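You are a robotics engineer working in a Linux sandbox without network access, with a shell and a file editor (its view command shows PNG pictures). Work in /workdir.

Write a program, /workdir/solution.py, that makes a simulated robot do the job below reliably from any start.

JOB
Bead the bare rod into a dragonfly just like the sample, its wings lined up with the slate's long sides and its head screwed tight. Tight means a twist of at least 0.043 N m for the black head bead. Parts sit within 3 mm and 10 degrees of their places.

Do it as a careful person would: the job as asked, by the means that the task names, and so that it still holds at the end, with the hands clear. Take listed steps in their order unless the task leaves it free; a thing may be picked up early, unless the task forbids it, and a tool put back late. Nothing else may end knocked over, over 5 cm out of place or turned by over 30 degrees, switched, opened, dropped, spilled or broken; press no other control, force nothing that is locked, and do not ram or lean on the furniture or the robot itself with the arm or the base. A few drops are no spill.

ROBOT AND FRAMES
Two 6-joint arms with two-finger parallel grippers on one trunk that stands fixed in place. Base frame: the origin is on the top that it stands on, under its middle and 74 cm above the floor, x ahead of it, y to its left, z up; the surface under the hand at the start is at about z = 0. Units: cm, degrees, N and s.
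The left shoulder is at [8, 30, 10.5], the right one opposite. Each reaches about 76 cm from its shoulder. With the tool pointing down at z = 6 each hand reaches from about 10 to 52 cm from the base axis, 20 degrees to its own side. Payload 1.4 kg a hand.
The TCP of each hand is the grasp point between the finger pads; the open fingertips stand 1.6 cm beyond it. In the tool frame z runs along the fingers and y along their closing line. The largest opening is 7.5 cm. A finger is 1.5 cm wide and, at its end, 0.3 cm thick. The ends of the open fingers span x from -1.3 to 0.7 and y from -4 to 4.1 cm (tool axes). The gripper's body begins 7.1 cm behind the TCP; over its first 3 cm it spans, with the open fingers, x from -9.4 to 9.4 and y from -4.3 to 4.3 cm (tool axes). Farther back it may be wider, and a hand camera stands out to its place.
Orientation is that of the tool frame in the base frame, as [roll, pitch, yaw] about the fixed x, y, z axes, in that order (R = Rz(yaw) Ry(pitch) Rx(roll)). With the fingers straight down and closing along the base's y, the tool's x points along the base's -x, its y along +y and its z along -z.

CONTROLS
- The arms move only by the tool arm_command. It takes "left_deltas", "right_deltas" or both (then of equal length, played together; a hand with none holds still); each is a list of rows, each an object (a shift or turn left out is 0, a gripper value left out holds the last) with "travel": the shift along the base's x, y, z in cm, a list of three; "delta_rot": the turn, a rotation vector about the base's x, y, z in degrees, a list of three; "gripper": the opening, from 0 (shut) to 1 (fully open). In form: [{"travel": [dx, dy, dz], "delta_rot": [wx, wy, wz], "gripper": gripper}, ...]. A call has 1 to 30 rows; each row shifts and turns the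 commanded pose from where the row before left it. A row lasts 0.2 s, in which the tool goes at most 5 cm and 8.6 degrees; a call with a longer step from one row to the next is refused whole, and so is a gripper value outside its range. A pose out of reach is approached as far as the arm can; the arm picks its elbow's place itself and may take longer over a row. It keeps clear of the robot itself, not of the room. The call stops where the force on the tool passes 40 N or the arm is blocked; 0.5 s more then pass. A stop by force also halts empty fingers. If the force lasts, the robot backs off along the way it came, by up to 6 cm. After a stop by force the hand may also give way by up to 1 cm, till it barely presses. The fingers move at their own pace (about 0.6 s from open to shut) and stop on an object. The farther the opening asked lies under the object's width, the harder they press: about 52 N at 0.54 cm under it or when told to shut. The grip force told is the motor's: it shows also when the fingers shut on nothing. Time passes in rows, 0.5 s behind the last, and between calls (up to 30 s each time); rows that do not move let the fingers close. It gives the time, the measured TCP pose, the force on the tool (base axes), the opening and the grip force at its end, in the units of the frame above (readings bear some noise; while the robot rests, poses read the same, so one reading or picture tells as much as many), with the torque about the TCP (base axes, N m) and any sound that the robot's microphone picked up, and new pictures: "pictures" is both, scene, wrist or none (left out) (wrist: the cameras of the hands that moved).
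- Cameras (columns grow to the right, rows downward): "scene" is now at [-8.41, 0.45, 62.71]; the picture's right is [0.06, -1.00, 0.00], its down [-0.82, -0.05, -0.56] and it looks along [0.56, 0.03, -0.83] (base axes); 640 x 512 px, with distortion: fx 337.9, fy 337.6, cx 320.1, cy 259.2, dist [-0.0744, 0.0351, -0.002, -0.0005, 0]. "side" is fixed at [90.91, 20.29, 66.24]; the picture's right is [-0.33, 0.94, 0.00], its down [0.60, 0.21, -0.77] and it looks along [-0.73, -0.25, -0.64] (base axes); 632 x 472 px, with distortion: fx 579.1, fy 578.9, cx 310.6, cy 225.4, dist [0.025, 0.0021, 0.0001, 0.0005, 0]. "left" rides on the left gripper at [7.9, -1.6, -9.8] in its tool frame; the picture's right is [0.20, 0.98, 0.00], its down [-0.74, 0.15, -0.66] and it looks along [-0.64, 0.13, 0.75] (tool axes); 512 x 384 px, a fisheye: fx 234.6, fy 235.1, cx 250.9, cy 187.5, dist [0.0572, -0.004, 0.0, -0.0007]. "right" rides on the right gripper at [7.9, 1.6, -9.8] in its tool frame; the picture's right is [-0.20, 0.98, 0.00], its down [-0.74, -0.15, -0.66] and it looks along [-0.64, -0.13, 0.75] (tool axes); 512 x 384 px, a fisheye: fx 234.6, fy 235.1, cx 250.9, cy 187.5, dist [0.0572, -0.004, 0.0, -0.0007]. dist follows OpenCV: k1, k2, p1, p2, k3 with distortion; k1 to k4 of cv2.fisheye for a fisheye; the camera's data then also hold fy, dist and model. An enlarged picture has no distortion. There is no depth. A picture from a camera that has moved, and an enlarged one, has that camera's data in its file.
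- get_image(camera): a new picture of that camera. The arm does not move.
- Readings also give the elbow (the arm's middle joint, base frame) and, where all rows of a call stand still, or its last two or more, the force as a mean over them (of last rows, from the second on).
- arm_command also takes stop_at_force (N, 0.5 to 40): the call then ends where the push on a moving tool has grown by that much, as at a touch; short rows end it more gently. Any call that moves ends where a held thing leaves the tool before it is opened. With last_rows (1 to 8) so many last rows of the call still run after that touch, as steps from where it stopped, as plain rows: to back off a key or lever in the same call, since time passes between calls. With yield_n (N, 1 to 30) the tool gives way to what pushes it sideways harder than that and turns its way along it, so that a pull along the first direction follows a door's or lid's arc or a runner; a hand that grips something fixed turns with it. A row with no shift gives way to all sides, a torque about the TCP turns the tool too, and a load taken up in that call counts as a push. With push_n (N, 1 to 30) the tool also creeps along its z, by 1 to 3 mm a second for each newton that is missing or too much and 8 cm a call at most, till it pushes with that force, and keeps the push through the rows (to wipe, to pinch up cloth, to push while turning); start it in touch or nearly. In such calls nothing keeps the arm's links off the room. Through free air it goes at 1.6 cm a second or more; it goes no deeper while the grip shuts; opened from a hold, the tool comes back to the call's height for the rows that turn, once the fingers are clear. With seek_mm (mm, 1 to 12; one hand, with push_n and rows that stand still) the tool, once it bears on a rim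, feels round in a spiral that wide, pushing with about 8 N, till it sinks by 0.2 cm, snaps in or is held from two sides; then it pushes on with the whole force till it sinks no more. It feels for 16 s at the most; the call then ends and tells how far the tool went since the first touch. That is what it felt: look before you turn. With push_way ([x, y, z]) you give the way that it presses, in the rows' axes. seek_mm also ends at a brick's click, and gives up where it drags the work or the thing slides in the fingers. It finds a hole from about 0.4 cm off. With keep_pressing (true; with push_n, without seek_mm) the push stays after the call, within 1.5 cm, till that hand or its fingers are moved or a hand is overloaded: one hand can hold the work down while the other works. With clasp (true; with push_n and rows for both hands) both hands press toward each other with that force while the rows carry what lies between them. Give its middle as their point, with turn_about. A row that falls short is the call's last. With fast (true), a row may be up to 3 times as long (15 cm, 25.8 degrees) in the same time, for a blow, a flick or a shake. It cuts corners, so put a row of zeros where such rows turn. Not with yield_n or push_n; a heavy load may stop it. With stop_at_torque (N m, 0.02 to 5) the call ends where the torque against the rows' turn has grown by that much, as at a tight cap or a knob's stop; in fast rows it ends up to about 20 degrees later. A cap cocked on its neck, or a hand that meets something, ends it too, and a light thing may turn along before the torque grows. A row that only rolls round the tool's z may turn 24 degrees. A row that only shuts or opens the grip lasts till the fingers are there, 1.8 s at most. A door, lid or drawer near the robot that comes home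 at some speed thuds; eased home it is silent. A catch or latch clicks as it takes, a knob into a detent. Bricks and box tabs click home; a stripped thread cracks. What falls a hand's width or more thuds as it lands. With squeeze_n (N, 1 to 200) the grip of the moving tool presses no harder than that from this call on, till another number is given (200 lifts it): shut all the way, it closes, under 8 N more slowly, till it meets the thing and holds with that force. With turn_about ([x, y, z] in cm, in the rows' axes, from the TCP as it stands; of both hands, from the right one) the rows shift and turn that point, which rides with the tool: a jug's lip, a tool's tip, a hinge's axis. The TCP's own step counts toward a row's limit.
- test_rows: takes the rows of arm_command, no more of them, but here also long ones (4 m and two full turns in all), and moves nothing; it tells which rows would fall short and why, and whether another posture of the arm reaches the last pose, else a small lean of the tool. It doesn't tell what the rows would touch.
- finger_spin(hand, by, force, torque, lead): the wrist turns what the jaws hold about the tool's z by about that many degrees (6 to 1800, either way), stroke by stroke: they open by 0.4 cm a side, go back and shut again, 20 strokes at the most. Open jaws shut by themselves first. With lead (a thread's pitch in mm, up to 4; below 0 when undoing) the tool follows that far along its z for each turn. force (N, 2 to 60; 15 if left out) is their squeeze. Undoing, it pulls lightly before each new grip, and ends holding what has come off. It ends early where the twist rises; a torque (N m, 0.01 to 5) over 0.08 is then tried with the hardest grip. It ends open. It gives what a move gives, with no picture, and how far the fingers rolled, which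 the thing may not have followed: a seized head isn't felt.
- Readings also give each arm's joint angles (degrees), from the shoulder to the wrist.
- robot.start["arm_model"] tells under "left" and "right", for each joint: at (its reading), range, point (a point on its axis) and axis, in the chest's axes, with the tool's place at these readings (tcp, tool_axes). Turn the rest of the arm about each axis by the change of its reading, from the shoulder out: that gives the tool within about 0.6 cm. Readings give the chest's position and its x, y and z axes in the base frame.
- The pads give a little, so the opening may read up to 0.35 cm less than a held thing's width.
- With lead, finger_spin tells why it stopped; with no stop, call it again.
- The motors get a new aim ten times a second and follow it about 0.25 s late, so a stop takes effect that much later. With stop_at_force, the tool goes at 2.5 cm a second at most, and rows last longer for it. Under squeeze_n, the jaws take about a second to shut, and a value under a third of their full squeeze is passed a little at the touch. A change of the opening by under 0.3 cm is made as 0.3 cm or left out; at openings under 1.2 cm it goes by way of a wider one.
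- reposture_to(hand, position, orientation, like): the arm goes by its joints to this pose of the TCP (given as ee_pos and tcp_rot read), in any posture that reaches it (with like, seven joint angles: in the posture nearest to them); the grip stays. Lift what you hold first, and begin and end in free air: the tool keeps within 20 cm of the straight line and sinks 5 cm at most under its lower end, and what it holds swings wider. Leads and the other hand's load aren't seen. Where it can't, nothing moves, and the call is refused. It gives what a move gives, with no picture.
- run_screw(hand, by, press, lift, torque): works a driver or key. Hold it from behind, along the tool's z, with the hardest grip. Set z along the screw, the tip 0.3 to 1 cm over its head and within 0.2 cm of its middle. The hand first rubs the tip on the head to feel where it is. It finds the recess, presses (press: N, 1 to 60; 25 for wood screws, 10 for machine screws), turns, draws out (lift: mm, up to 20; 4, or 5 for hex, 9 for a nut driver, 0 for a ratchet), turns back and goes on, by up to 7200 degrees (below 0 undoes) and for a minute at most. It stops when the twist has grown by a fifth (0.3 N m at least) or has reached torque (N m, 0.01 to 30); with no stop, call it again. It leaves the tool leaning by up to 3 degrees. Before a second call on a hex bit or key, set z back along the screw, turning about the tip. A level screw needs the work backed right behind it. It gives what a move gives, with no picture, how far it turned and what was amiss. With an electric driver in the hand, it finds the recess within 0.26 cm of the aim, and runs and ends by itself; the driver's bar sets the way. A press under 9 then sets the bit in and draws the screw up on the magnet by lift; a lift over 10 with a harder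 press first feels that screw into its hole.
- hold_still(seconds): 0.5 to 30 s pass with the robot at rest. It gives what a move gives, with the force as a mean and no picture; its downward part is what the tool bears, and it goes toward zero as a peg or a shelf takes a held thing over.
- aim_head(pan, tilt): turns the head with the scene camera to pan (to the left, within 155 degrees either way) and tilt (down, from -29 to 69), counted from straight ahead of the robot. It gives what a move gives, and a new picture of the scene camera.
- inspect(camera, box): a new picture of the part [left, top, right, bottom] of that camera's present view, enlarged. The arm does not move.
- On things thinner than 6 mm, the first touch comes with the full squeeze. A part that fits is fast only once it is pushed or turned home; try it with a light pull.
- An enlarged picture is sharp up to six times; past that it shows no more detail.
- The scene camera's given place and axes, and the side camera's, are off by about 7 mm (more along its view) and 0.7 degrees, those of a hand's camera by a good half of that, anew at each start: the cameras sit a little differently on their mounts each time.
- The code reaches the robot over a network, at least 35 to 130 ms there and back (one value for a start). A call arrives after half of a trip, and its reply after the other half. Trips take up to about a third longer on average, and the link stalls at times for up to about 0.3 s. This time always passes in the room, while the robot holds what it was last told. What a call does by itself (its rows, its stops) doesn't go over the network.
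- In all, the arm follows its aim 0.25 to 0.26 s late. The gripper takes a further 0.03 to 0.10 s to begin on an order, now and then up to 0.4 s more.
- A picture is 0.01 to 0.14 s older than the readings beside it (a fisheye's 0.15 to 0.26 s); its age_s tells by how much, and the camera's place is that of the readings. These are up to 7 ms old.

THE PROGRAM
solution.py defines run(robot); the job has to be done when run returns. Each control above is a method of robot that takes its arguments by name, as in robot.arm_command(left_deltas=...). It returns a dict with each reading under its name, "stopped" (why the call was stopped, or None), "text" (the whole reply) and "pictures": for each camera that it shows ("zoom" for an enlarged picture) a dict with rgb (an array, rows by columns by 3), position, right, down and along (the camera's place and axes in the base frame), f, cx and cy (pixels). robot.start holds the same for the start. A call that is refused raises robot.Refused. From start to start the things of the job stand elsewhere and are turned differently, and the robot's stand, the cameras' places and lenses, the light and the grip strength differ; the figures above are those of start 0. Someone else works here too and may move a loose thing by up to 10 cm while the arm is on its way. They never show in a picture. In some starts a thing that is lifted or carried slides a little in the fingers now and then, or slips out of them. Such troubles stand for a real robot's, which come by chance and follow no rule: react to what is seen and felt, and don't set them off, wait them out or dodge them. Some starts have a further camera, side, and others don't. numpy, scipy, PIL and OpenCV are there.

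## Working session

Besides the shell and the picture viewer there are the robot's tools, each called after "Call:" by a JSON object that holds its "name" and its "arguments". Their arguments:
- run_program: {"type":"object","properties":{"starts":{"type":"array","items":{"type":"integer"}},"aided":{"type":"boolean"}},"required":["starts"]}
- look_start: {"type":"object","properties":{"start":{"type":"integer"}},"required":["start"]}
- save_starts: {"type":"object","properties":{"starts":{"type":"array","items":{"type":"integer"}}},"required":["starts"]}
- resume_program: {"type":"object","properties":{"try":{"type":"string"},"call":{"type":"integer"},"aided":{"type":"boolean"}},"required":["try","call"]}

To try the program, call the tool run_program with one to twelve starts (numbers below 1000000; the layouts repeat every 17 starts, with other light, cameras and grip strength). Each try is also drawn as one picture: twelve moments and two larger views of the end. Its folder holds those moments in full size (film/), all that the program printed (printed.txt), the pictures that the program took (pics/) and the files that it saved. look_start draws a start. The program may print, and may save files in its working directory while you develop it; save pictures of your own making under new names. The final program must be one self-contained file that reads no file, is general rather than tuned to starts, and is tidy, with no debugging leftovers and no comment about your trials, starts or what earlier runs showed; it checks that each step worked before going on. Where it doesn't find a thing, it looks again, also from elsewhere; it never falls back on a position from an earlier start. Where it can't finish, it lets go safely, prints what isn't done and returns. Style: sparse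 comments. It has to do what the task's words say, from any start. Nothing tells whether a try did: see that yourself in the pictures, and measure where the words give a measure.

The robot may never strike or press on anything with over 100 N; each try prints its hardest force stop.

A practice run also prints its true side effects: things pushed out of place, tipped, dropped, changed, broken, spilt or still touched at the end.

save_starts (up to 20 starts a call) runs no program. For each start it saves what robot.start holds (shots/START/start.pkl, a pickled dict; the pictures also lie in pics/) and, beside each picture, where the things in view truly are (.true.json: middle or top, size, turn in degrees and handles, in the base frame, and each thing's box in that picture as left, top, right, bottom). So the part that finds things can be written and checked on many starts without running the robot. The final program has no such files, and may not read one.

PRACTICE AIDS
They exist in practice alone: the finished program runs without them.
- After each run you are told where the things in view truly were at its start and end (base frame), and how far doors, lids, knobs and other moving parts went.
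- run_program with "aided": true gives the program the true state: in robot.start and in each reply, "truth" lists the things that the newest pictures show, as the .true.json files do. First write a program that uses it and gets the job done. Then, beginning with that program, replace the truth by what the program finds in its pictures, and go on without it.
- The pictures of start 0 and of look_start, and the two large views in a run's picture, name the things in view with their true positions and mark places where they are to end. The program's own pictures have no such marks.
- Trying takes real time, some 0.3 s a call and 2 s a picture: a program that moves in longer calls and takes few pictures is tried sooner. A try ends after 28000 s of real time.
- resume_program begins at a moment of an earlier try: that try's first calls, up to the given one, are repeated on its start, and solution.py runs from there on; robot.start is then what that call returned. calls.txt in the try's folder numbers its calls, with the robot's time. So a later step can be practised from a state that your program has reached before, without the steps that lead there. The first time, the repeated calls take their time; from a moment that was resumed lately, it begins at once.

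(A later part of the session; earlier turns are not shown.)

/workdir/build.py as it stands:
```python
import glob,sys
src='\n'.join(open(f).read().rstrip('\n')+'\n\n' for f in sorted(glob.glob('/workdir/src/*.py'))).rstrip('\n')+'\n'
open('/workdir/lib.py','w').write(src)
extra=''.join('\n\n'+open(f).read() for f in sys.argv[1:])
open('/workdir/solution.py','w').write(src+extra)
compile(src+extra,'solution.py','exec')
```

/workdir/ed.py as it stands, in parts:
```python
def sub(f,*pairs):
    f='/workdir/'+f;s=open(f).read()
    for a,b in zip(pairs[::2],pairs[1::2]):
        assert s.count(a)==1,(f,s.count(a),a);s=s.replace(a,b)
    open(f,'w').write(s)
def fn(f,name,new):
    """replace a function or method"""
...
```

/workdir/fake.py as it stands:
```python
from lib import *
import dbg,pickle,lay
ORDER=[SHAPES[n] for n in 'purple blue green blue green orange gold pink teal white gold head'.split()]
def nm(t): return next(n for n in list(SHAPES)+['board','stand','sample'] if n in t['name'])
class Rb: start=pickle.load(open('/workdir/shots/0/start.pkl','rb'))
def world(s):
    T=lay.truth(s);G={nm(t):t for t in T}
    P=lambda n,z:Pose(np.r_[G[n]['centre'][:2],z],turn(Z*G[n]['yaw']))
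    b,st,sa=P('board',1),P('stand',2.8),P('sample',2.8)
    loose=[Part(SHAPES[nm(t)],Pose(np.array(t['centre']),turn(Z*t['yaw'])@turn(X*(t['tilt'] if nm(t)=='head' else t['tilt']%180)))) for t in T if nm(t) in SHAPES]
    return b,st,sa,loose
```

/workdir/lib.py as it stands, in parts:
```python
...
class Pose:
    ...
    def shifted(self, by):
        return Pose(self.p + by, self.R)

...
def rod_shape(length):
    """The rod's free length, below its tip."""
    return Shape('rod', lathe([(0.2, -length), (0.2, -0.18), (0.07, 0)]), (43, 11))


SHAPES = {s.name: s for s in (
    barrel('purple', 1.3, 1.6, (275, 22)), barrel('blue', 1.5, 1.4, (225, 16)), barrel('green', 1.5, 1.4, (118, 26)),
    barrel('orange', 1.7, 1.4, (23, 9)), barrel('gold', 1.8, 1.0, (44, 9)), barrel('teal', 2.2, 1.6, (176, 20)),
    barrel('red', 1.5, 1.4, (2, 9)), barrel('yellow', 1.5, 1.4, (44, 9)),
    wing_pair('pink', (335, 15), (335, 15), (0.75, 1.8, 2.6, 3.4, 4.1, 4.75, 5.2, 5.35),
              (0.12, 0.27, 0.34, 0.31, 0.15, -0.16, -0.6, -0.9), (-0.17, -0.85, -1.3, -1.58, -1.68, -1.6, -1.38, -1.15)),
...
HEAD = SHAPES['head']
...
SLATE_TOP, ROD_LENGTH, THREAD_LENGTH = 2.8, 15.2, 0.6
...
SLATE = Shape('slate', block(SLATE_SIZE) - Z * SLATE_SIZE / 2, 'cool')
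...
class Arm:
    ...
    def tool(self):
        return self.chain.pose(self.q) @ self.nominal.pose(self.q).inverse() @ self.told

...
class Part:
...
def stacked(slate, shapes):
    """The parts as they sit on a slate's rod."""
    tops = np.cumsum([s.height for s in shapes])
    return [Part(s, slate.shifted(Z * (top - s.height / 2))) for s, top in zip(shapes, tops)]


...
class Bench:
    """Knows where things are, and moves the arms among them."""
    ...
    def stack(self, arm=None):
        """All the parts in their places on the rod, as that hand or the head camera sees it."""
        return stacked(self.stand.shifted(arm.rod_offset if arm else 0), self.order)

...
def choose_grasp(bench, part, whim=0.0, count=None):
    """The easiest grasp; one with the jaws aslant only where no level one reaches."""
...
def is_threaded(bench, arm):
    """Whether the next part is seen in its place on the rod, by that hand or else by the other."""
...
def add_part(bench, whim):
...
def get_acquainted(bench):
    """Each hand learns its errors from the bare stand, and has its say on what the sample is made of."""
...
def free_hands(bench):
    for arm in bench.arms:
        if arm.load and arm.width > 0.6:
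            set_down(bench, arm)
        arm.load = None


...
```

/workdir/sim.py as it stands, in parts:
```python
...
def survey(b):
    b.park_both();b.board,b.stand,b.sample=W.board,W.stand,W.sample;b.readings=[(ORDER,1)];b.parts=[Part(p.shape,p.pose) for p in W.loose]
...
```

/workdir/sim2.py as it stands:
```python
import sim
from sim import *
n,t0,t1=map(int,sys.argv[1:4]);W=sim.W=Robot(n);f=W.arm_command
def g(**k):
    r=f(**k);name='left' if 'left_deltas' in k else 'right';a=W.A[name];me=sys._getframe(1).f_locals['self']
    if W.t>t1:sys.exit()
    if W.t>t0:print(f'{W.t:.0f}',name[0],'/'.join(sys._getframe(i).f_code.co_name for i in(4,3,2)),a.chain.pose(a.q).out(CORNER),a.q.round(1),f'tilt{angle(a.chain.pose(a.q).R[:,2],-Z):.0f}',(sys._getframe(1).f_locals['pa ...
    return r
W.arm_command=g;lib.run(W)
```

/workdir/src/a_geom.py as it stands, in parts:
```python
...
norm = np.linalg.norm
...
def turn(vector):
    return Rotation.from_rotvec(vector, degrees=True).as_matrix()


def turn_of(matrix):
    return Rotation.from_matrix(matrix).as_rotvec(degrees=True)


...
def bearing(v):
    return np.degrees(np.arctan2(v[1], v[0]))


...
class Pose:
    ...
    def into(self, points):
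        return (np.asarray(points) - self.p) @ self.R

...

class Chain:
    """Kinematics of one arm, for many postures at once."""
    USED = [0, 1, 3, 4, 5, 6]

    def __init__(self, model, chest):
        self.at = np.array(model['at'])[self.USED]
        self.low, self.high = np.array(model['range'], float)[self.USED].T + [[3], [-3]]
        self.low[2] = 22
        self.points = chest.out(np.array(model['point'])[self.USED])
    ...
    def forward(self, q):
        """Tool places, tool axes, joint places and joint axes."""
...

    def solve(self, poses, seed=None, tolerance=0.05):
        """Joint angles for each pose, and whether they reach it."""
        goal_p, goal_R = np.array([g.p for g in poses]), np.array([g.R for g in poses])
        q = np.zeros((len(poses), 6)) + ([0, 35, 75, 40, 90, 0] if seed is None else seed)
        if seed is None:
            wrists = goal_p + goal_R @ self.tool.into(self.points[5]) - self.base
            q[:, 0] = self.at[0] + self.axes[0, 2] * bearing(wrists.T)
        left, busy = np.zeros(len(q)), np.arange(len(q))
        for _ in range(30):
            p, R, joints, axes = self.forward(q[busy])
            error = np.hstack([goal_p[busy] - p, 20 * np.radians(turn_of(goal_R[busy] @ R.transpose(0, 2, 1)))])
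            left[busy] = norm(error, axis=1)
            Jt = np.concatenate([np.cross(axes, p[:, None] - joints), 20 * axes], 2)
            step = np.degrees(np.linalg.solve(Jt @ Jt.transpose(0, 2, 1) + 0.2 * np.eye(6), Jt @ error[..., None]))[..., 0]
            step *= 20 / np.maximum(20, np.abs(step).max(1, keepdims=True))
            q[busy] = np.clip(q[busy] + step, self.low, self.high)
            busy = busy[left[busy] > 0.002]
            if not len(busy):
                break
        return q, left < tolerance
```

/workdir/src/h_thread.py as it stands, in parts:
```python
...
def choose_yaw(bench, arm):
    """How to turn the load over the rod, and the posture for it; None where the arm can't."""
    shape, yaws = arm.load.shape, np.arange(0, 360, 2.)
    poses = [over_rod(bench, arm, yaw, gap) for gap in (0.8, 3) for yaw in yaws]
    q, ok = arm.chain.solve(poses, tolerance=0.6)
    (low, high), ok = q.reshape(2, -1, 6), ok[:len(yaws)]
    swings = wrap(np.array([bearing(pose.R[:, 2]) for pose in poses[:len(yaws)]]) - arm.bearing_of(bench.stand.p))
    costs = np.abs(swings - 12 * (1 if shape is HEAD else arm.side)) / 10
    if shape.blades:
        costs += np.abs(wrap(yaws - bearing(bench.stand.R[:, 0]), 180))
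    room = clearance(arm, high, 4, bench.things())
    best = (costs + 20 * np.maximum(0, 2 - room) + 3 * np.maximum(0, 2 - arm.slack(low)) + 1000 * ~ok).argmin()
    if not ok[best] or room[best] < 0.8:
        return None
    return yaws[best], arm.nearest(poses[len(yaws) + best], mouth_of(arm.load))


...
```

```bash
cd /workdir && python - <<'E'
from ed import *
fn('src/a_geom.py','solve','''
    def solve(self, poses, seed=None, tolerance=0.05):
        """Joint angles for each pose, and whether they reach it. At a joint's end the place counts for more than the turn."""
        goal_p, goal_R = np.array([g.p for g in poses]), np.array([g.R for g in poses])
        q = np.zeros((len(poses), 6)) + ([0, 35, 75, 40, 90, 0] if seed is None else seed)
        if seed is None:
            wrists = goal_p + goal_R @ self.tool.into(self.points[5]) - self.base
            q[:, 0] = self.at[0] + self.axes[0, 2] * bearing(wrists.T)
        left, busy = np.zeros(len(q)), np.arange(len(q))
        for _ in range(30):
            p, R, joints, axes = self.forward(q[busy])
            error = np.hstack([goal_p[busy] - p, 20 * np.radians(turn_of(goal_R[busy] @ R.transpose(0, 2, 1)))])
            left[busy] = norm(error, axis=1)
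            Jt = np.concatenate([np.cross(axes, p[:, None] - joints), 20 * axes], 2)
            stuck = np.where(damped_step(Jt, error) < 0, q[busy] <= self.low, q[busy] >= self.high)
            weights = np.where(stuck.any(1, keepdims=True), [1, 1, 1, 0.2, 0.2, 0.2], 1)
            step = damped_step(Jt * ~stuck[..., None] * weights[:, None], error * weights)
            q[busy] = np.clip(q[busy] + step, self.low, self.high)
            busy = busy[np.abs(step).max(1) > 0.005]
            if not len(busy):
                break
        return q, left < tolerance
''')
sub('src/a_geom.py','class Chain:','''def damped_step(Jt, error):
    step = np.degrees(np.linalg.solve(Jt @ Jt.transpose(0, 2, 1) + 0.2 * np.eye(6), Jt @ error[..., None]))[..., 0]
    return step * 20 / np.maximum(20, np.abs(step).max(1, keepdims=True))


class Chain:''')
sub('src/h_thread.py','tolerance=0.6','tolerance=0.9')
E
python build.py; export OMP_NUM_THREADS=1; (python sim.py 0 1 3 4 5 7 8 9 > /tmp/s1.txt 2>&1 &); python sim.py 2 10 11 12 13 14 15 16 > /tmp/s2.txt 2>&1; sleep 5; cat /tmp/s1.txt /tmp/s2.txt
```

```text
layout 0 on 12 picks 12 sim 719 cpu 18 [(349, (-0.2, 'trunk'))]
layout 1 on 12 picks 12 sim 654 cpu 19 []
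layout 3 on 12 picks 12 sim 705 cpu 15 []
layout 4 on 12 picks 12 sim 654 cpu 20 []
layout 5 on 12 picks 12 sim 762 cpu 19 []
layout 7 on 12 picks 12 sim 720 cpu 21 []
layout 8 on 12 picks 12 sim 734 cpu 20 []
layout 9 on 12 picks 12 sim 730 cpu 17 []
layout 2 on 12 picks 13 sim 788 cpu 20 []
layout 10 on 12 picks 15 sim 804 cpu 20 []
layout 11 on 12 picks 15 sim 739 cpu 25 []
layout 12 on 12 picks 12 sim 644 cpu 19 []
layout 13 on 12 picks 13 sim 681 cpu 17 []
layout 14 on 12 picks 12 sim 697 cpu 28 []
layout 15 on 12 picks 14 sim 794 cpu 23 []
layout 16 on 12 picks 12 sim 658 cpu 19 []
```

```bash
cd /workdir && export OMP_NUM_THREADS=1; python sim2.py 0 338 362
```

```text
339 l glide/follow/play [28.19  5.51 14.05] [ 67.4  -9.3 116.2  44.2 139.2  54.1] tilt55 [-0.   0.   0.  -0.1 -0.  -0. ] 
343 l travel/follow/play [22.72 33.13 22.87] [-11.6 -51.4 115.   66.3  88.8  -1.1] tilt50 [ 0.  0. -0.  0. -0.  0.] 
349 r travel/follow/play [11.1   4.88  4.73] [ 76.6  -4.6 129.2  17.9  75.1 -18.4] tilt40 [ 0.1 -0.   0.1 -0.1  0.1  0.1] 
351 r glide/follow/play [11.41  6.59  2.51] [ 76.7   0.3 130.9   9.6  75.2 -18.2] tilt41 [ 0.   0.1  0.  -0.  -0.  -0. ] 
355 r close_in/settle/play [11.4   6.6   2.26] [ 76.8   0.6 131.2   8.9  75.4 -18.1] tilt41 [ 0.   0.1  0.  -0.  -0.  -0. ] 
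357 r sink_to/sink/play [11.35  6.38  1.36] [ 76.8   2.1 131.2   8.9  75.4 -18.1] tilt40 [ 0.  0.  0. -0. -0. -0.] 
358 r pick/grip/play [11.35  6.38  1.36] [ 76.8   2.1 131.2   8.9  75.4 -18.1] tilt40 [ 0.  0.  0. -0. -0. -0.] 
360 r glide/follow/play [11.36  6.4   2.92] [ 76.8   0.3 129.1  12.7  75.4 -18.1] tilt40 [ 0.  0.  0. -0. -0. -0.] 
362 r glide/follow/play [11.08  4.92  6.47] [ 76.7  -6.1 126.5  21.7  75.4 -18.1] tilt40 [ 0.  0.  0. -0. -0. -0.] 
```

```bash
cd /workdir && export OMP_NUM_THREADS=1; grep choose_grasp runs/019_start0/log.txt | cut -c1-150; cat t10.py; python t10.py 2>&1 | tail -40
```

```text
28#24 choose_grasp  purple[34.77 16.99  1.67]z[0. 0. 1.]x-0s1.05 0.00 -> G(0.2 l purple az-20 t40 sl0 w3.0) 
69#51 choose_grasp  purple[34.75 16.83  1.69]z[0. 0. 1.]x0s1.08 0.50 -> G(0.4 l purple az-24 t44 sl0 w3.0) 
122#83 choose_grasp  blue[30.15 15.38  1.61]z[0. 0. 1.]x0s1.18 0 -> G(0.3 l blue az-28 t40 sl0 w3.2) 
122#83 choose_grasp  blue[20.77 -8.93  0.61]z[ 0. -0.  1.]x0s1.02 0 -> G(1.1 r blue az80 t40 sl0 w3.2) 
198#121 choose_grasp  green[30.03 -4.88  1.61]z[0. 0. 1.]x0s1.21 0 -> G(0.6 r green az46 t40 sl0 w3.2) 
198#121 choose_grasp  green[15.19 -8.75  0.63]z[ 0. -0.  1.]x0s1.04 0 -> G(1.7 l green az-83 t35 sl0 w3.2) 
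245#149 choose_grasp  blue[30.15 15.38  1.61]z[0. 0. 1.]x0s1.18 0 -> G(0.3 l blue az-28 t40 sl0 w3.2) 
289#177 choose_grasp  blue[30.2  15.57  1.62]z[0. 0. 1.]x0s1.19 0.50 -> G(0.7 l blue az-5 t35 sl0 w3.2) 
348#209 choose_grasp  green[30.01 -4.74  1.61]z[0. 0. 1.]x-0s1.18 0 -> G(0.6 r green az44 t40 sl0 w3.2) 
394#240 choose_grasp  orange[28.22  9.78  1.61]z[-0.  0.  1.]x0s1.21 0 -> G(0.6 l orange az-43 t35 sl0 w3.4) 
481#281 choose_grasp  gold[30.47 23.75  0.43]z[0. 0. 1.]x-0s1.19 0 -> G(0.1 l gold az-11 t40 sl0 w3.5) 
481#281 choose_grasp  gold[56.54 -8.95  0.35]z[ 0. -0.  1.]x-0s1.14 0 -> G(1.2 r gold az74 t40 sl0 w3.5) 
545#313 choose_grasp  pink[20.56 10.89  2.81]z[0. 0. 1.]x0s1.19 0 -> G(2.9 l pink az-10 t35 sl0 w3.2) 
582#340 choose_grasp  teal[11.33  6.86  1.69]z[0. 0. 1.]x-0s1.09 0 -> G(2.0 l teal az-104 t35 sl0 w3.9) 
654#380 choose_grasp  white[20.52 16.4   2.84]z[-0. -0.  1.]x0s1.06 0 -> G(4.0 l white az10 t28 sl0 w3.2) 
710#413 choose_grasp  gold[30.47 23.75  0.43]z[0. 0. 1.]x-0s1.19 0 -> G(0.1 l gold az-11 t40 sl0 w3.5) 
773#448 choose_grasp  head[49.42 -7.43  1.88]z[0. 0. 1.]x-0s1.13 0 -> G(0.2 r head az24 t40 sl0 w3.9) 
from fake import *
import time,sys
B=Bench(Rb)
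for s in map(int,sys.argv[1:]):
    B.board,B.stand,B.sample,B.parts=world(s);B.order=ORDER;t0=time.time();line=f'{s}:'
    for p in B.parts:
        if p.shape not in ORDER:continue
        x=choose_grasp(B,p,0,ORDER.index(p.shape))
        line+=f' {p.shape.name[:2]}'+(f'{x.cost:.0f}{x.arm.name[0]}' if x else 'NONE')
        if x and x.cost>5: line+=f'({p.pose.p[:2]} az{bearing(x.pose.R[:,1])-90-x.arm.bearing_of(p.pose.p):.0f} t{np.degrees(np.arctan2(-x.pose.R[2,0],-x.pose.R[2,2])):.0f} sl{90-angle(x.pose.R[:,1],Z):.0f} w{x.opening:.1f})'
    print(line,f'{time.time()-t0:.0f}s')
```

```bash
cd /workdir && export OMP_NUM_THREADS=1; python t10.py 0 1 2 3 4 5 6 7 8 9 10 11 12 13 14 15 16 2>&1 | tail -40
```

```text
0: pu0l bl0l gr2l bl1r gr1r or1l go0l pi3l te2r wh3l go1r he0r 4s
1: pu0l bl2r gr2r bl3r gr0r or1l go1l pi3l te0r wh3l go0l he0r 4s
2: pu0l bl1l gr1r bl1r gr0r or0r go1l pi2l te1r wh3l go29l([71.3  4.5] az39 t49 sl-24 w2.8) he0r 5s
3: pu0l bl0l gr0r bl2r gr0r or1l go0l pi4l te0r wh3l go0l he0r 4s
4: pu0l bl0l gr1r bl3l gr0r or0l go1r pi5l te0r wh2l go0r he0r 5s
5: pu6l([ 35.7 -14.5] az-34 t47 sl0 w3.0) bl0r gr1r bl0l gr0l or0r go0r pi3r te1l wh1r go2l he1l 4s
6: pu0l bl0l gr0r bl1r gr0r or0l go0l pi2l te1r wh2l go0r heNONE 5s
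7: pu0l bl0l gr0r bl1r gr0r or0l go1l pi3l te4r wh3l go0r he4l 4s
8: pu0l bl1l gr2r bl1r gr0r or0l go0l pi3l te2l wh3l go0r he0r 3s
9: pu0l bl0l gr0r bl3r gr0r or0l go1l pi1l te8l([30.4 -9.2] az-57 t-0 sl0 w3.0) wh3l go1r he0r 3s
10: pu0l bl1l gr11r([ 18.7 -12.1] az-316 t44 sl0 w3.2) bl2r gr8l([67.6  8. ] az10 t44 sl0 w3.2) or1l go0l pi3l te0r wh3l go1r he20r([ 45.2 -11.1] az1 t47 sl0 w3.9) 5s
11: pu1l bl0l gr2r bl1r gr11r([ 41.8 -13.4] az-294 t44 sl0 w3.2) or0l go0l pi4l te0r wh2l go0r he19r([ 64.2 -10.1] az1 t44 sl0 w3.9) 4s
12: pu1l bl0l gr2l bl1r gr0r or1l go1l pi2l te0r wh3l go0r he0r 5s
13: pu3r bl10l([42.7 23.8] az-50 t44 sl0 w3.2) gr1r bl1r gr0l or1l go0l pi2l te0r wh3l go1r he0r 4s
14: pu0l bl0l gr2l bl2r gr3l or0l go1l pi9l([18.  21.4] az67 t44 sl0 w3.2) te2r wh3l go0l he1r 4s
15: pu0l bl0l gr1r bl1r gr1r or0l go11l([36.6 21.9] az-76 t44 sl0 w3.5) pi28l([18.8 21.3] az25 t22 sl0 w3.2) te2l wh3l go1l he0r 5s
16: pu1r bl1l gr1r bl2l gr1r or0l go0l pi2l te1r wh4l go14r([69.1 -1.7] az16 t53 sl-8 w2.8) he0r 7s
```

View /workdir/start0/pics/000_side.png

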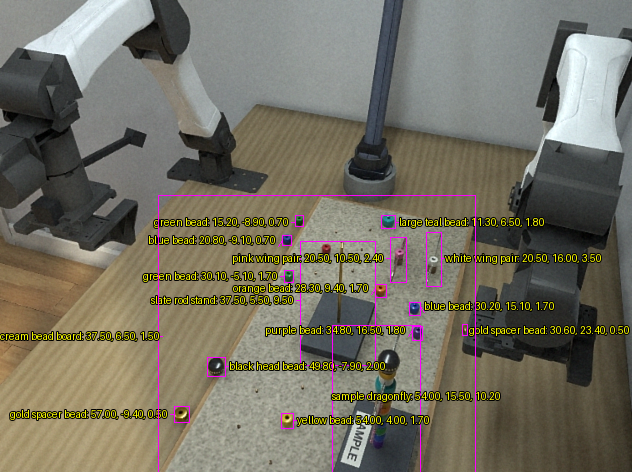

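```bash
cd /workdir && cat > exp/hard.py <<'E'
_stands=Bench.stands
def _st(self,count=None):
    things = stacked(self.sample, getattr(self,'full',None) or self.order or self.readings[0][0])
    things += self.stack()[:self.done if count is None else count]
    for slate in (self.stand, self.sample):
        things += [Part(SLATE, slate), Part(rod_shape(ROD_LENGTH), slate.shifted(Z * ROD_LENGTH))]
    return things
Bench.stands=_st
_stack=Bench.stack
def _stk(self,arm=None):
    r=_stack(self,arm)
    for p in r:
        if p.shape is HEAD:p.pose=self.stand.shifted(Z*15.6+(arm.rod_offset if arm else 0))
    return r
Bench.stack=_stk
def work(bench,whim):
    free_hands(bench)
    bench.survey()
    if not bench.order:
        get_acquainted(bench)
        bench.full=bench.order
        c=[(getattr(choose_grasp(bench,p),'cost',-1),p.shape) for p in bench.parts if p.shape in bench.order]
        c=sorted(c,key=lambda x:-x[0])
        hard=[s for k,s in c if k>5][:2] or [c[0][1]]
        hard.sort(key=lambda s:s is HEAD)
        bench.order=([SHAPES['purple'],SHAPES['teal']] if any(s.blades for s in hard) else [])+hard
    elif bench.done < len(bench.order) and is_threaded(bench, bench.arms[0]):
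        bench.done += 1
    while bench.done < len(bench.order) and _T[0]<400:
        add_part(bench, whim)
        whim = 0
E
python build.py exp/trace.py exp/hard.py
```

```text
(no output)
```

Call:
{"name": "run_program", "arguments": {"starts": [2,5,7,9,10,11,13,14,15,16], "aided": true}}

```text
start 2: the program ran to its end; ended at 106 s after 66 calls; force stops 0; side effects: none; picture: runs/021_start2/film.png
truly, at the start (base frame, cm): slate rod stand middle [37.5, 5.5, 9.5], turned 0.0 degrees; purple bead middle [56.3, 7.4, 1.8], turned -149.0 degrees; blue bead middle [17.8, 6.9, 1.7], turned -101.0 degrees; green bead middle [17.9, -5.0, 1.7], turned 30.0 degrees; blue bead middle [37.6, -0.7, 1.7], turned -18.0 degrees; green bead middle [53.2, -5.6, 1.7], turned 130.0 degrees; orange bead middle [52.7, 8.1, 1.7], turned -111.0 degrees; gold spacer bead middle [27.4, 3.3, 1.5], turned -46.0 degrees; pink wing pair middle [38.3, 13.8, 2.2], turned 10.0 degrees; large teal bead middle [25.6, -5.5, 1.8], turned 95.0 degrees; white wing pair middle [20.5, 16.0, 3.5], turned 0.0 degrees; gold spacer bead middle [71.3, 4.5, 0.5], turned -130.0 degrees; black head bead middle [46.4, -6.9, 2.0], turned 126.0 degrees; sample dragonfly middle [54.0, 15.5, 10.2], turned 0.0 degrees; cream bead board middle [37.5, 6.5, 1.5], turned 0.0 degrees; yellow bead middle [54.0, 4.0, 1.7], turned 0.0 degrees
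truly, at the end (base frame, cm): slate rod stand middle [37.5, 5.5, 9.5], turned 0.0 degrees; purple bead middle [56.3, 7.4, 1.8], turned -149.0 degrees; blue bead middle [17.8, 6.9, 1.7], turned -100.0 degrees; green bead middle [17.9, -5.0, 1.7], turned 30.0 degrees; blue bead middle [37.6, -0.7, 1.7], turned -17.0 degrees; green bead middle [53.2, -5.6, 1.7], turned 130.0 degrees; orange bead middle [52.7, 8.1, 1.7], turned -111.0 degrees; gold spacer bead middle [37.5, 5.5, 3.3], turned -20.0 degrees; pink wing pair middle [38.3, 13.8, 2.2], turned 10.0 degrees; large teal bead middle [25.6, -5.5, 1.8], turned 95.0 degrees; white wing pair middle [20.5, 16.0, 3.5], turned 0.0 degrees; gold spacer bead middle [71.3, 4.5, 0.5], turned -130.0 degrees; black head bead middle [46.4, -6.9, 2.0], turned 126.0 degrees; cream bead board middle [37.5, 6.5, 1.5], turned 0.0 degrees; red bead middle [22.0, -1.5, 1.7], turned 0.0 degrees; sample dragonfly middle [54.0, 15.5, 10.2], turned 0.0 degrees
time [106.4, 66] done 1

start 5: the program ran to its end; ended at 375 s after 237 calls; force stops 0; side effects: none; picture: runs/021_start5/film.png
truly, at the start (base frame, cm): slate rod stand middle [42.5, -5.5, 9.5], turned -180.0 degrees; purple bead middle [35.7, -14.5, 1.8], turned 127.0 degrees; blue bead middle [41.4, -20.6, 1.7], turned 91.0 degrees; green bead middle [65.5, -6.0, 1.7], turned -5.0 degrees; blue bead middle [35.5, 6.8, 1.7], turned 139.0 degrees; green bead middle [40.3, 2.1, 1.7], turned 132.0 degrees; orange bead middle [43.6, -16.1, 1.7], turned 19.0 degrees; gold spacer bead middle [53.2, -7.1, 1.5], turned -34.0 degrees; pink wing pair middle [64.8, -22.6, 1.7], turned 45.0 degrees; large teal bead middle [28.2, 5.8, 1.8], turned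 -56.0 degrees; white wing pair middle [59.5, -16.0, 3.5], turned 180.0 degrees; gold spacer bead middle [13.9, -8.2, 1.5], turned -59.0 degrees; black head bead middle [23.4, 9.2, 1.0], turned 70.0 degrees; sample dragonfly middle [26.0, -15.5, 10.2], turned 180.0 degrees; cream bead board middle [42.5, -6.5, 1.5], turned 180.0 degrees; yellow bead middle [26.0, -4.0, 1.7], turned 180.0 degrees
truly, at the end (base frame, cm): slate rod stand middle [42.5, -5.5, 9.5], turned 180.0 degrees; purple bead middle [42.5, -5.5, 3.6], turned 94.0 degrees; blue bead middle [41.4, -20.6, 1.7], turned 91.0 degrees; green bead middle [65.5, -6.0, 1.7], turned -5.0 degrees; blue bead middle [35.5, 6.8, 1.7], turned 139.0 degrees; green bead middle [40.3, 2.1, 1.7], turned 132.0 degrees; orange bead middle [43.6, -16.1, 1.7], turned 19.0 degrees; gold spacer bead middle [53.2, -7.1, 1.5], turned -34.0 degrees; pink wing pair middle [64.8, -22.6, 1.7], turned 45.0 degrees; large teal bead middle [28.2, 5.8, 1.8], turned -56.0 degrees; white wing pair middle [59.5, -16.0, 3.5], turned 180.0 degrees; gold spacer bead middle [13.9, -8.2, 1.5], turned -59.0 degrees; black head bead middle [23.4, 9.2, 1.0], turned 70.0 degrees; sample dragonfly middle [26.0, -15.5, 10.2], turned 180.0 degrees; yellow bead middle [26.0, -4.0, 1.7], turned 180.0 degrees; cream bead board middle [42.5, -6.5, 1.5], turned 180.0 degrees
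Setback: the purple bead could not be lined up with the rod.
Setback: the purple bead could not be lined up with the rod.
time [375.4, 237] done 1

start 7: the program ran to its end; ended at 152 s after 77 calls; force stops 0; side effects: none; picture: runs/021_start7/film.png
truly, at the start (base frame, cm): slate rod stand middle [37.6, 5.3, 9.5], turned -1.0 degrees; purple bead middle [50.1, 7.2, 1.8], turned 61.0 degrees; blue bead middle [41.1, 18.4, 1.7], turned 90.0 degrees; green bead middle [39.4, -6.8, 1.7], turned -68.0 degrees; blue bead middle [18.3, -4.8, 1.7], turned -59.0 degrees; green bead middle [52.4, 0.2, 1.7], turned -84.0 degrees; orange bead middle [30.2, 11.8, 1.7], turned -165.0 degrees; gold spacer bead middle [46.0, 7.0, 1.5], turned 23.0 degrees; pink wing pair middle [33.8, 19.9, 1.7], turned -52.0 degrees; large teal bead middle [10.2, 1.3, 1.8], turned 133.0 degrees; white wing pair middle [20.8, 16.1, 3.5], turned -1.0 degrees; gold spacer bead middle [39.7, -1.9, 1.5], turned 20.0 degrees; black head bead middle [66.6, 7.6, 2.0], turned -153.0 degrees; sample dragonfly middle [54.3, 14.9, 10.2], turned -1.0 degrees; cream bead board middle [37.6, 6.3, 1.5], turned -1.0 degrees; yellow bead middle [54.0, 3.4, 1.7], turned -1.0 degrees
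truly, at the end (base frame, cm): slate rod stand middle [37.6, 5.3, 9.5], turned -1.0 degrees; purple bead middle [50.1, 7.2, 1.8], turned 61.0 degrees; blue bead middle [41.1, 18.4, 1.7], turned 90.0 degrees; green bead middle [39.4, -6.8, 1.7], turned -68.0 degrees; blue bead middle [18.3, -4.8, 1.7], turned -59.0 degrees; green bead middle [52.4, 0.2, 1.7], turned -84.0 degrees; orange bead middle [30.2, 11.8, 1.7], turned -165.0 degrees; gold spacer bead middle [46.0, 7.0, 1.5], turned 23.0 degrees; pink wing pair middle [33.8, 19.9, 1.7], turned -52.0 degrees; large teal bead middle [37.6, 5.3, 3.6], turned 5.0 degrees; white wing pair middle [20.8, 16.1, 3.5], turned -1.0 degrees; gold spacer bead middle [39.7, -1.9, 1.5], turned 20.0 degrees; black head bead middle [66.6, 7.6, 2.0], turned -153.0 degrees; cream bead board middle [37.6, 6.3, 1.5], turned -1.0 degrees; red bead middle [21.9, -1.4, 1.7], turned -1.0 degrees; sample dragonfly middle [54.3, 14.9, 10.2], turned -1.0 degrees
time [152.2, 77] done 1

start 9: the program ran to its end; ended at 211 s after 129 calls; force stops 0; side effects: none; picture: runs/021_start9/film.png
truly, at the start (base frame, cm): slate rod stand middle [37.5, 5.5, 9.5], turned 0.0 degrees; purple bead middle [40.8, 12.6, 1.8], turned 51.0 degrees; blue bead middle [40.5, 18.7, 1.7], turned -61.0 degrees; green bead middle [35.1, -7.5, 1.7], turned -48.0 degrees; blue bead middle [8.1, 12.5, 1.7], turned -81.0 degrees; green bead middle [58.6, -3.3, 1.7], turned 166.0 degrees; orange bead middle [46.5, 5.4, 1.7], turned 72.0 degrees; gold spacer bead middle [21.4, 18.8, 1.5], turned 80.0 degrees; pink wing pair middle [23.5, 23.0, 1.2], turned 179.0 degrees; large teal bead middle [30.4, -9.2, 1.1], turned -35.0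 degrees; white wing pair middle [20.5, 16.0, 3.5], turned 0.0 degrees; gold spacer bead middle [25.6, -9.4, 0.5], turned -103.0 degrees; black head bead middle [47.3, 0.5, 2.0], turned 114.0 degrees; sample dragonfly middle [54.0, 15.5, 10.2], turned 0.0 degrees; cream bead board middle [37.5, 6.5, 1.5], turned 0.0 degrees; yellow bead middle [54.0, 4.0, 1.7], turned 0.0 degrees
truly, at the end (base frame, cm): slate rod stand middle [37.5, 5.5, 9.5], turned 0.0 degrees; purple bead middle [37.5, 5.5, 3.6], turned 68.0 degrees; blue bead middle [40.5, 18.7, 1.7], turned -61.0 degrees; green bead middle [35.1, -7.5, 1.7], turned -48.0 degrees; blue bead middle [8.1, 12.5, 1.7], turned -81.0 degrees; green bead middle [58.6, -3.3, 1.7], turned 166.0 degrees; orange bead middle [46.5, 5.4, 1.7], turned 72.0 degrees; gold spacer bead middle [21.4, 18.8, 1.5], turned 80.0 degrees; pink wing pair middle [23.5, 23.0, 1.2], turned 179.0 degrees; large teal bead middle [37.5, 5.5, 5.2], turned 13.0 degrees; white wing pair middle [37.5, 5.5, 7.1], turned -1.0 degrees; gold spacer bead middle [25.6, -9.4, 0.5], turned -103.0 degrees; black head bead middle [47.3, 0.5, 2.0], turned 114.0 degrees; cream bead board middle [37.5, 6.5, 1.5], turned 0.0 degrees; red bead middle [22.0, -1.5, 1.7], turned 0.0 degrees; sample dragonfly middle [54.0, 15.5, 10.2], turned 0.0 degrees
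time [210.7, 129] done 3

start 10: the program ran to its end; ended at 350 s after 192 calls; force stops 0; side effects: none; picture: runs/021_start10/film.png
truly, at the start (base frame, cm): slate rod stand middle [37.5, 5.5, 9.5], turned 0.0 degrees; purple bead middle [36.1, 20.6, 1.8], turned -37.0 degrees; blue bead middle [29.9, 15.6, 1.7], turned -123.0 degrees; green bead middle [18.7, -12.1, 0.7], turned 9.0 degrees; blue bead middle [14.1, 4.0, 1.7], turned -58.0 degrees; green bead middle [67.6, 8.0, 1.7], turned 75.0 degrees; orange bead middle [28.4, 3.4, 1.7], turned -87.0 degrees; gold spacer bead middle [37.9, 12.5, 1.5], turned -178.0 degrees; pink wing pair middle [20.5, 10.5, 2.4], turned 0.0 degrees; large teal bead middle [55.9, -5.3, 1.8], turned -107.0 degrees; white wing pair middle [20.5, 16.0, 3.5], turned 0.0 degrees; gold spacer bead middle [32.7, -9.3, 0.5], turned -55.0 degrees; black head bead middle [45.2, -11.1, 1.0], turned -33.0 degrees; sample dragonfly middle [54.0, 15.5, 10.2], turned 0.0 degrees; cream bead board middle [37.5, 6.5, 1.5], turned 0.0 degrees; yellow bead middle [54.0, 4.0, 1.7], turned 0.0 degrees
truly, at the end (base frame, cm): slate rod stand middle [37.5, 5.5, 9.5], turned 0.0 degrees; purple bead middle [36.1, 20.6, 1.8], turned -37.0 degrees; blue bead middle [29.9, 15.6, 1.7], turned -123.0 degrees; green bead middle [18.7, -12.1, 0.7], turned 9.0 degrees; blue bead middle [14.1, 4.0, 1.7], turned -58.0 degrees; green bead middle [37.5, 5.4, 3.5], turned 117.0 degrees; orange bead middle [28.4, 3.4, 1.7], turned -87.0 degrees; gold spacer bead middle [37.9, 12.5, 1.5], turned -178.0 degrees; pink wing pair middle [20.5, 10.5, 2.4], turned 0.0 degrees; large teal bead middle [55.9, -5.3, 1.8], turned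 -107.0 degrees; white wing pair middle [20.5, 16.0, 3.5], turned 0.0 degrees; gold spacer bead middle [32.7, -9.3, 0.5], turned -55.0 degrees; black head bead middle [37.5, 5.5, 18.9], turned -156.0 degrees; cream bead board middle [37.5, 6.5, 1.5], turned 0.0 degrees; red bead middle [22.0, -1.5, 1.7], turned 0.0 degrees; sample dragonfly middle [54.0, 15.5, 10.2], turned 0.0 degrees
Setback: the green bead is not in the fingers.
time [349.6, 192] done 2

start 11: the program ran to its end; ended at 231 s after 144 calls; force stops 0; side effects: none; picture: runs/021_start11/film.png
truly, at the start (base frame, cm): slate rod stand middle [43.2, 4.9, 9.5], turned 2.0 degrees; purple bead middle [62.1, 8.0, 1.8], turned -154.0 degrees; blue bead middle [46.7, 17.1, 1.7], turned 39.0 degrees; green bead middle [14.2, 11.3, 1.7], turned -71.0 degrees; blue bead middle [23.2, -8.7, 1.7], turned -174.0 degrees; green bead middle [41.8, -13.4, 0.7], turned -179.0 degrees; orange bead middle [36.8, 12.4, 1.7], turned -146.0 degrees; gold spacer bead middle [21.0, 23.0, 0.5], turned -115.0 degrees; pink wing pair middle [38.8, 21.2, 1.7], turned -144.0 degrees; large teal bead middle [52.9, -2.0, 1.8], turned -174.0 degrees; white wing pair middle [25.9, 14.8, 3.5], turned 2.0 degrees; gold spacer bead middle [32.6, -8.1, 1.5], turned -129.0 degrees; black head bead middle [64.2, -10.1, 1.0], turned 10.0 degrees; sample dragonfly middle [59.4, 15.4, 10.2], turned 2.0 degrees; cream bead board middle [43.1, 5.9, 1.5], turned 2.0 degrees; red bead middle [27.9, -2.6, 1.7], turned 2.0 degrees
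truly, at the end (base frame, cm): slate rod stand middle [43.2, 4.9, 9.5], turned 2.0 degrees; purple bead middle [62.1, 8.0, 1.8], turned -154.0 degrees; blue bead middle [46.7, 17.1, 1.7], turned 39.0 degrees; green bead middle [43.2, 4.9, 3.5], turned -129.0 degrees; blue bead middle [23.2, -8.7, 1.7], turned -174.0 degrees; green bead middle [41.8, -13.4, 0.7], turned -179.0 degrees; orange bead middle [36.8, 12.4, 1.7], turned -146.0 degrees; gold spacer bead middle [21.0, 23.0, 0.5], turned -115.0 degrees; pink wing pair middle [38.8, 21.2, 1.7], turned -144.0 degrees; large teal bead middle [52.9, -2.0, 1.8], turned -174.0 degrees; white wing pair middle [25.9, 14.8, 3.5], turned 2.0 degrees; gold spacer bead middle [32.6, -8.1, 1.5], turned -129.0 degrees; black head bead middle [43.2, 4.9, 18.9], turned 137.0 degrees; red bead middle [27.9, -2.6, 1.7], turned 2.0 degrees; cream bead board middle [43.1, 5.9, 1.5], turned 2.0 degrees
time [230.6, 144] done 2

start 13: the program ran to its end; ended at 94 s after 63 calls; force stops 0; side effects: none; picture: runs/021_start13/film.png
truly, at the start (base frame, cm): slate rod stand middle [38.6, 4.5, 9.5], turned 0.0 degrees; purple bead middle [59.6, 8.2, 1.8], turned 88.0 degrees; blue bead middle [42.7, 23.8, 0.7], turned -150.0 degrees; green bead middle [21.5, -12.0, 0.7], turned 63.0 degrees; blue bead middle [26.8, -5.4, 1.7], turned 42.0 degrees; green bead middle [62.1, 2.7, 1.7], turned -18.0 degrees; orange bead middle [28.2, 5.4, 1.7], turned -130.0 degrees; gold spacer bead middle [32.6, 18.5, 1.5], turned -175.0 degrees; pink wing pair middle [35.6, 12.1, 2.2], turned 168.0 degrees; large teal bead middle [36.0, -4.3, 1.8], turned -127.0 degrees; white wing pair middle [21.7, 15.1,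 3.5], turned 0.0 degrees; gold spacer bead middle [30.8, -4.2, 1.5], turned -11.0 degrees; black head bead middle [40.7, -5.9, 2.0], turned 101.0 degrees; sample dragonfly middle [55.2, 14.3, 10.2], turned 0.0 degrees; cream bead board middle [38.6, 5.5, 1.5], turned 0.0 degrees; yellow bead middle [55.1, 2.8, 1.7], turned 0.0 degrees
truly, at the end (base frame, cm): slate rod stand middle [38.6, 4.5, 9.5], turned 0.0 degrees; purple bead middle [59.6, 8.2, 1.8], turned 88.0 degrees; blue bead middle [42.7, 23.8, 0.7], turned -150.0 degrees; green bead middle [21.5, -12.0, 0.7], turned 63.0 degrees; blue bead middle [38.6, 4.5, 3.5], turned 41.0 degrees; green bead middle [62.1, 2.7, 1.7], turned -18.0 degrees; orange bead middle [28.2, 5.4, 1.7], turned -130.0 degrees; gold spacer bead middle [32.6, 18.5, 1.5], turned -175.0 degrees; pink wing pair middle [35.6, 12.1, 2.2], turned 168.0 degrees; large teal bead middle [36.0, -4.3, 1.8], turned -127.0 degrees; white wing pair middle [21.7, 15.1, 3.5], turned 0.0 degrees; gold spacer bead middle [30.8, -4.2, 1.5], turned -11.0 degrees; black head bead middle [40.7, -5.9, 2.0], turned 101.0 degrees; red bead middle [23.0, -2.5, 1.7], turned 0.0 degrees; cream bead board middle [38.6, 5.5, 1.5], turned 0.0 degrees; sample dragonfly middle [55.2, 14.3, 10.2], turned 0.0 degrees
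time [94.2, 63] done 1

start 14: the program ran to its end; ended at 86 s after 65 calls; force stops 0; side effects: none; picture: runs/021_start14/film.png
truly, at the start (base frame, cm): slate rod stand middle [37.5, 5.5, 9.5], turned 0.0 degrees; purple bead middle [33.9, 13.3, 1.8], turned -33.0 degrees; blue bead middle [31.9, 23.0, 0.7], turned 138.0 degrees; green bead middle [15.6, -9.8, 0.7], turned 128.0 degrees; blue bead middle [12.0, 9.8, 1.7], turned -131.0 degrees; green bead middle [67.8, 4.1, 1.7], turned -59.0 degrees; orange bead middle [36.7, 18.9, 1.7], turned -121.0 degrees; gold spacer bead middle [19.6, 6.4, 1.5], turned -44.0 degrees; pink wing pair middle [18.0, 21.4, 1.7], turned 21.0 degrees; large teal bead middle [12.0, 5.9, 1.8], turned 102.0 degrees; white wing pair middle [20.5, 16.0, 3.5], turned 0.0 degrees; gold spacer bead middle [64.4, 8.8, 1.5], turned 40.0 degrees; black head bead middle [35.0, -1.0, 2.0], turned 87.0 degrees; sample dragonfly middle [54.0, 15.5, 10.2], turned 0.0 degrees; cream bead board middle [37.5, 6.5, 1.5], turned 0.0 degrees; yellow bead middle [54.0, 4.0, 1.7], turned 0.0 degrees
truly, at the end (base frame, cm): slate rod stand middle [37.5, 5.5, 9.5], turned 0.0 degrees; purple bead middle [26.9, 9.5, 1.8], turned -33.0 degrees; blue bead middle [31.9, 23.0, 0.7], turned 138.0 degrees; green bead middle [15.6, -9.8, 0.7], turned 128.0 degrees; blue bead middle [12.0, 9.8, 1.7], turned -131.0 degrees; green bead middle [67.8, 4.1, 1.7], turned -59.0 degrees; orange bead middle [36.7, 18.9, 1.7], turned -121.0 degrees; gold spacer bead middle [19.6, 6.4, 1.5], turned -44.0 degrees; pink wing pair middle [18.0, 21.4, 1.7], turned 21.0 degrees; large teal bead middle [12.0, 5.9, 1.8], turned 102.0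 degrees; white wing pair middle [20.5, 16.0, 3.5], turned 0.0 degrees; gold spacer bead middle [64.4, 8.8, 1.5], turned 40.0 degrees; black head bead middle [35.0, -1.0, 2.0], turned 87.0 degrees; cream bead board middle [37.5, 6.5, 1.5], turned 0.0 degrees; red bead middle [22.0, -1.5, 1.7], turned 0.0 degrees; sample dragonfly middle [54.0, 15.5, 10.2], turned 0.0 degrees
Setback: the purple bead is not where it was.
Setback: the left arm was held up: stopped in row 4 (left hand): the arm was blocked; the commanded pose is now the measured one.
Setback: the left arm was held up: stopped in row 4 (left hand): the arm was blocked; the commanded pose is now the measured one.
Setback: the left arm was held up: stopped in row 10 (left hand): the arm was blocked; the commanded pose is now the measured one.
time [85.8, 65] done 0

start 15: the program ran to its end; ended at 441 s after 248 calls; force stops 0; side effects: none; picture: runs/021_start15/film.png
truly, at the start (base frame, cm): slate rod stand middle [37.5, 5.5, 9.5], turned 0.0 degrees; purple bead middle [45.9, 8.8, 1.8], turned -9.0 degrees; blue bead middle [41.3, 19.7, 1.7], turned 14.0 degrees; green bead middle [18.5, -1.2, 1.7], turned -66.0 degrees; blue bead middle [26.6, -9.7, 0.7], turned 91.0 degrees; green bead middle [56.6, -9.4, 0.7], turned 75.0 degrees; orange bead middle [42.3, 14.7, 1.7], turned 94.0 degrees; gold spacer bead middle [36.6, 21.9, 0.8], turned 179.0 degrees; pink wing pair middle [18.8, 21.3, 1.2], turned -179.0 degrees; large teal bead middle [15.0, -6.8, 1.8], turned 138.0 degrees; white wing pair middle [20.5, 16.0, 3.5], turned 0.0 degrees; gold spacer bead middle [66.3, 4.6, 1.5], turned 175.0 degrees; black head bead middle [34.5, -14.9, 1.0], turned -68.0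 degrees; sample dragonfly middle [54.0, 15.5, 10.2], turned 0.0 degrees; cream bead board middle [37.5, 6.5, 1.5], turned 0.0 degrees; yellow bead middle [54.0, 4.0, 1.7], turned 0.0 degrees
truly, at the end (base frame, cm): slate rod stand middle [37.5, 5.5, 9.5], turned 0.0 degrees; purple bead middle [37.5, 5.5, 3.6], turned -12.0 degrees; blue bead middle [41.3, 19.7, 1.7], turned 14.0 degrees; green bead middle [18.5, -1.2, 1.7], turned -66.0 degrees; blue bead middle [26.6, -9.7, 0.7], turned 91.0 degrees; green bead middle [56.6, -9.4, 0.7], turned 75.0 degrees; orange bead middle [42.3, 14.7, 1.7], turned 94.0 degrees; gold spacer bead middle [36.6, 21.9, 0.8], turned 179.0 degrees; pink wing pair middle [18.8, 21.3, 1.2], turned -179.0 degrees; large teal bead middle [37.5, 5.4, 5.2], turned -172.0 degrees; white wing pair middle [20.5, 16.0, 3.5], turned 0.0 degrees; gold spacer bead middle [37.5, 5.5, 6.5], turned -172.0 degrees; black head bead middle [34.5, -14.9, 1.0], turned -68.0 degrees; red bead middle [22.0, -1.5, 1.7], turned 0.0 degrees; cream bead board middle [37.5, 6.5, 1.5], turned 0.0 degrees; sample dragonfly middle [54.0, 15.5, 10.2], turned 0.0 degrees
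Setback: the gold bead is not in the fingers.
Setback: the gold bead is not in the fingers.
Setback: the gold bead is not in the fingers.
time [441.4, 248] done 3

start 16: the program ran to its end; ended at 109 s after 61 calls; force stops 0; side effects: none; picture: runs/021_start16/film.png
truly, at the start (base frame, cm): slate rod stand middle [39.9, 6.1, 9.5], turned -3.0 degrees; purple bead middle [54.4, 9.1, 1.8], turned 5.0 degrees; blue bead middle [23.8, 7.7, 1.7], turned 54.0 degrees; green bead middle [23.2, -7.3, 0.7], turned 92.0 degrees; blue bead middle [14.1, 3.4, 1.7], turned 146.0 degrees; green bead middle [37.9, -1.2, 1.7], turned -42.0 degrees; orange bead middle [38.0, 13.4, 1.7], turned -20.0 degrees; gold spacer bead middle [48.3, 9.1, 1.5], turned 18.0 degrees; pink wing pair middle [30.7, 9.2, 2.2], turned 104.0 degrees; large teal bead middle [32.1, -3.9, 1.8], turned 69.0 degrees; white wing pair middle [23.5, 17.5, 3.5], turned -3.0 degrees; gold spacer bead middle [69.1, -1.7, 1.5], turned -39.0 degrees; black head bead middle [60.3, -8.0, 2.0], turned -163.0 degrees; sample dragonfly middle [56.9, 15.3, 10.2], turned -3.0 degrees; cream bead board middle [40.0, 7.1, 1.5], turned -3.0 degrees; yellow bead middle [56.3, 3.8, 1.7], turned -3.0 degrees
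truly, at the end (base frame, cm): slate rod stand middle [39.9, 6.1, 9.5], turned -3.0 degrees; purple bead middle [54.4, 9.1, 1.8], turned 5.0 degrees; blue bead middle [23.8, 7.7, 1.7], turned 54.0 degrees; green bead middle [23.2, -7.3, 0.7], turned 92.0 degrees; blue bead middle [14.1, 3.4, 1.7], turned 146.0 degrees; green bead middle [37.9, -1.2, 1.7], turned -42.0 degrees; orange bead middle [38.0, 13.4, 1.7], turned -20.0 degrees; gold spacer bead middle [40.0, 6.1, 3.3], turned 25.0 degrees; pink wing pair middle [30.7, 9.2, 2.2], turned 104.0 degrees; large teal bead middle [32.1, -3.9, 1.8], turned 69.0 degrees; white wing pair middle [23.5, 17.5, 3.5], turned -3.0 degrees; gold spacer bead middle [69.1, -1.7, 1.5], turned -39.0 degrees; black head bead middle [60.3, -8.0, 2.0], turned -163.0 degrees; cream bead board middle [40.0, 7.1, 1.5], turned -3.0 degrees; red bead middle [24.1, -0.1, 1.7], turned -3.0 degrees; sample dragonfly middle [56.9, 15.3, 10.2], turned -3.0 degrees
time [108.9, 61] done 1
```

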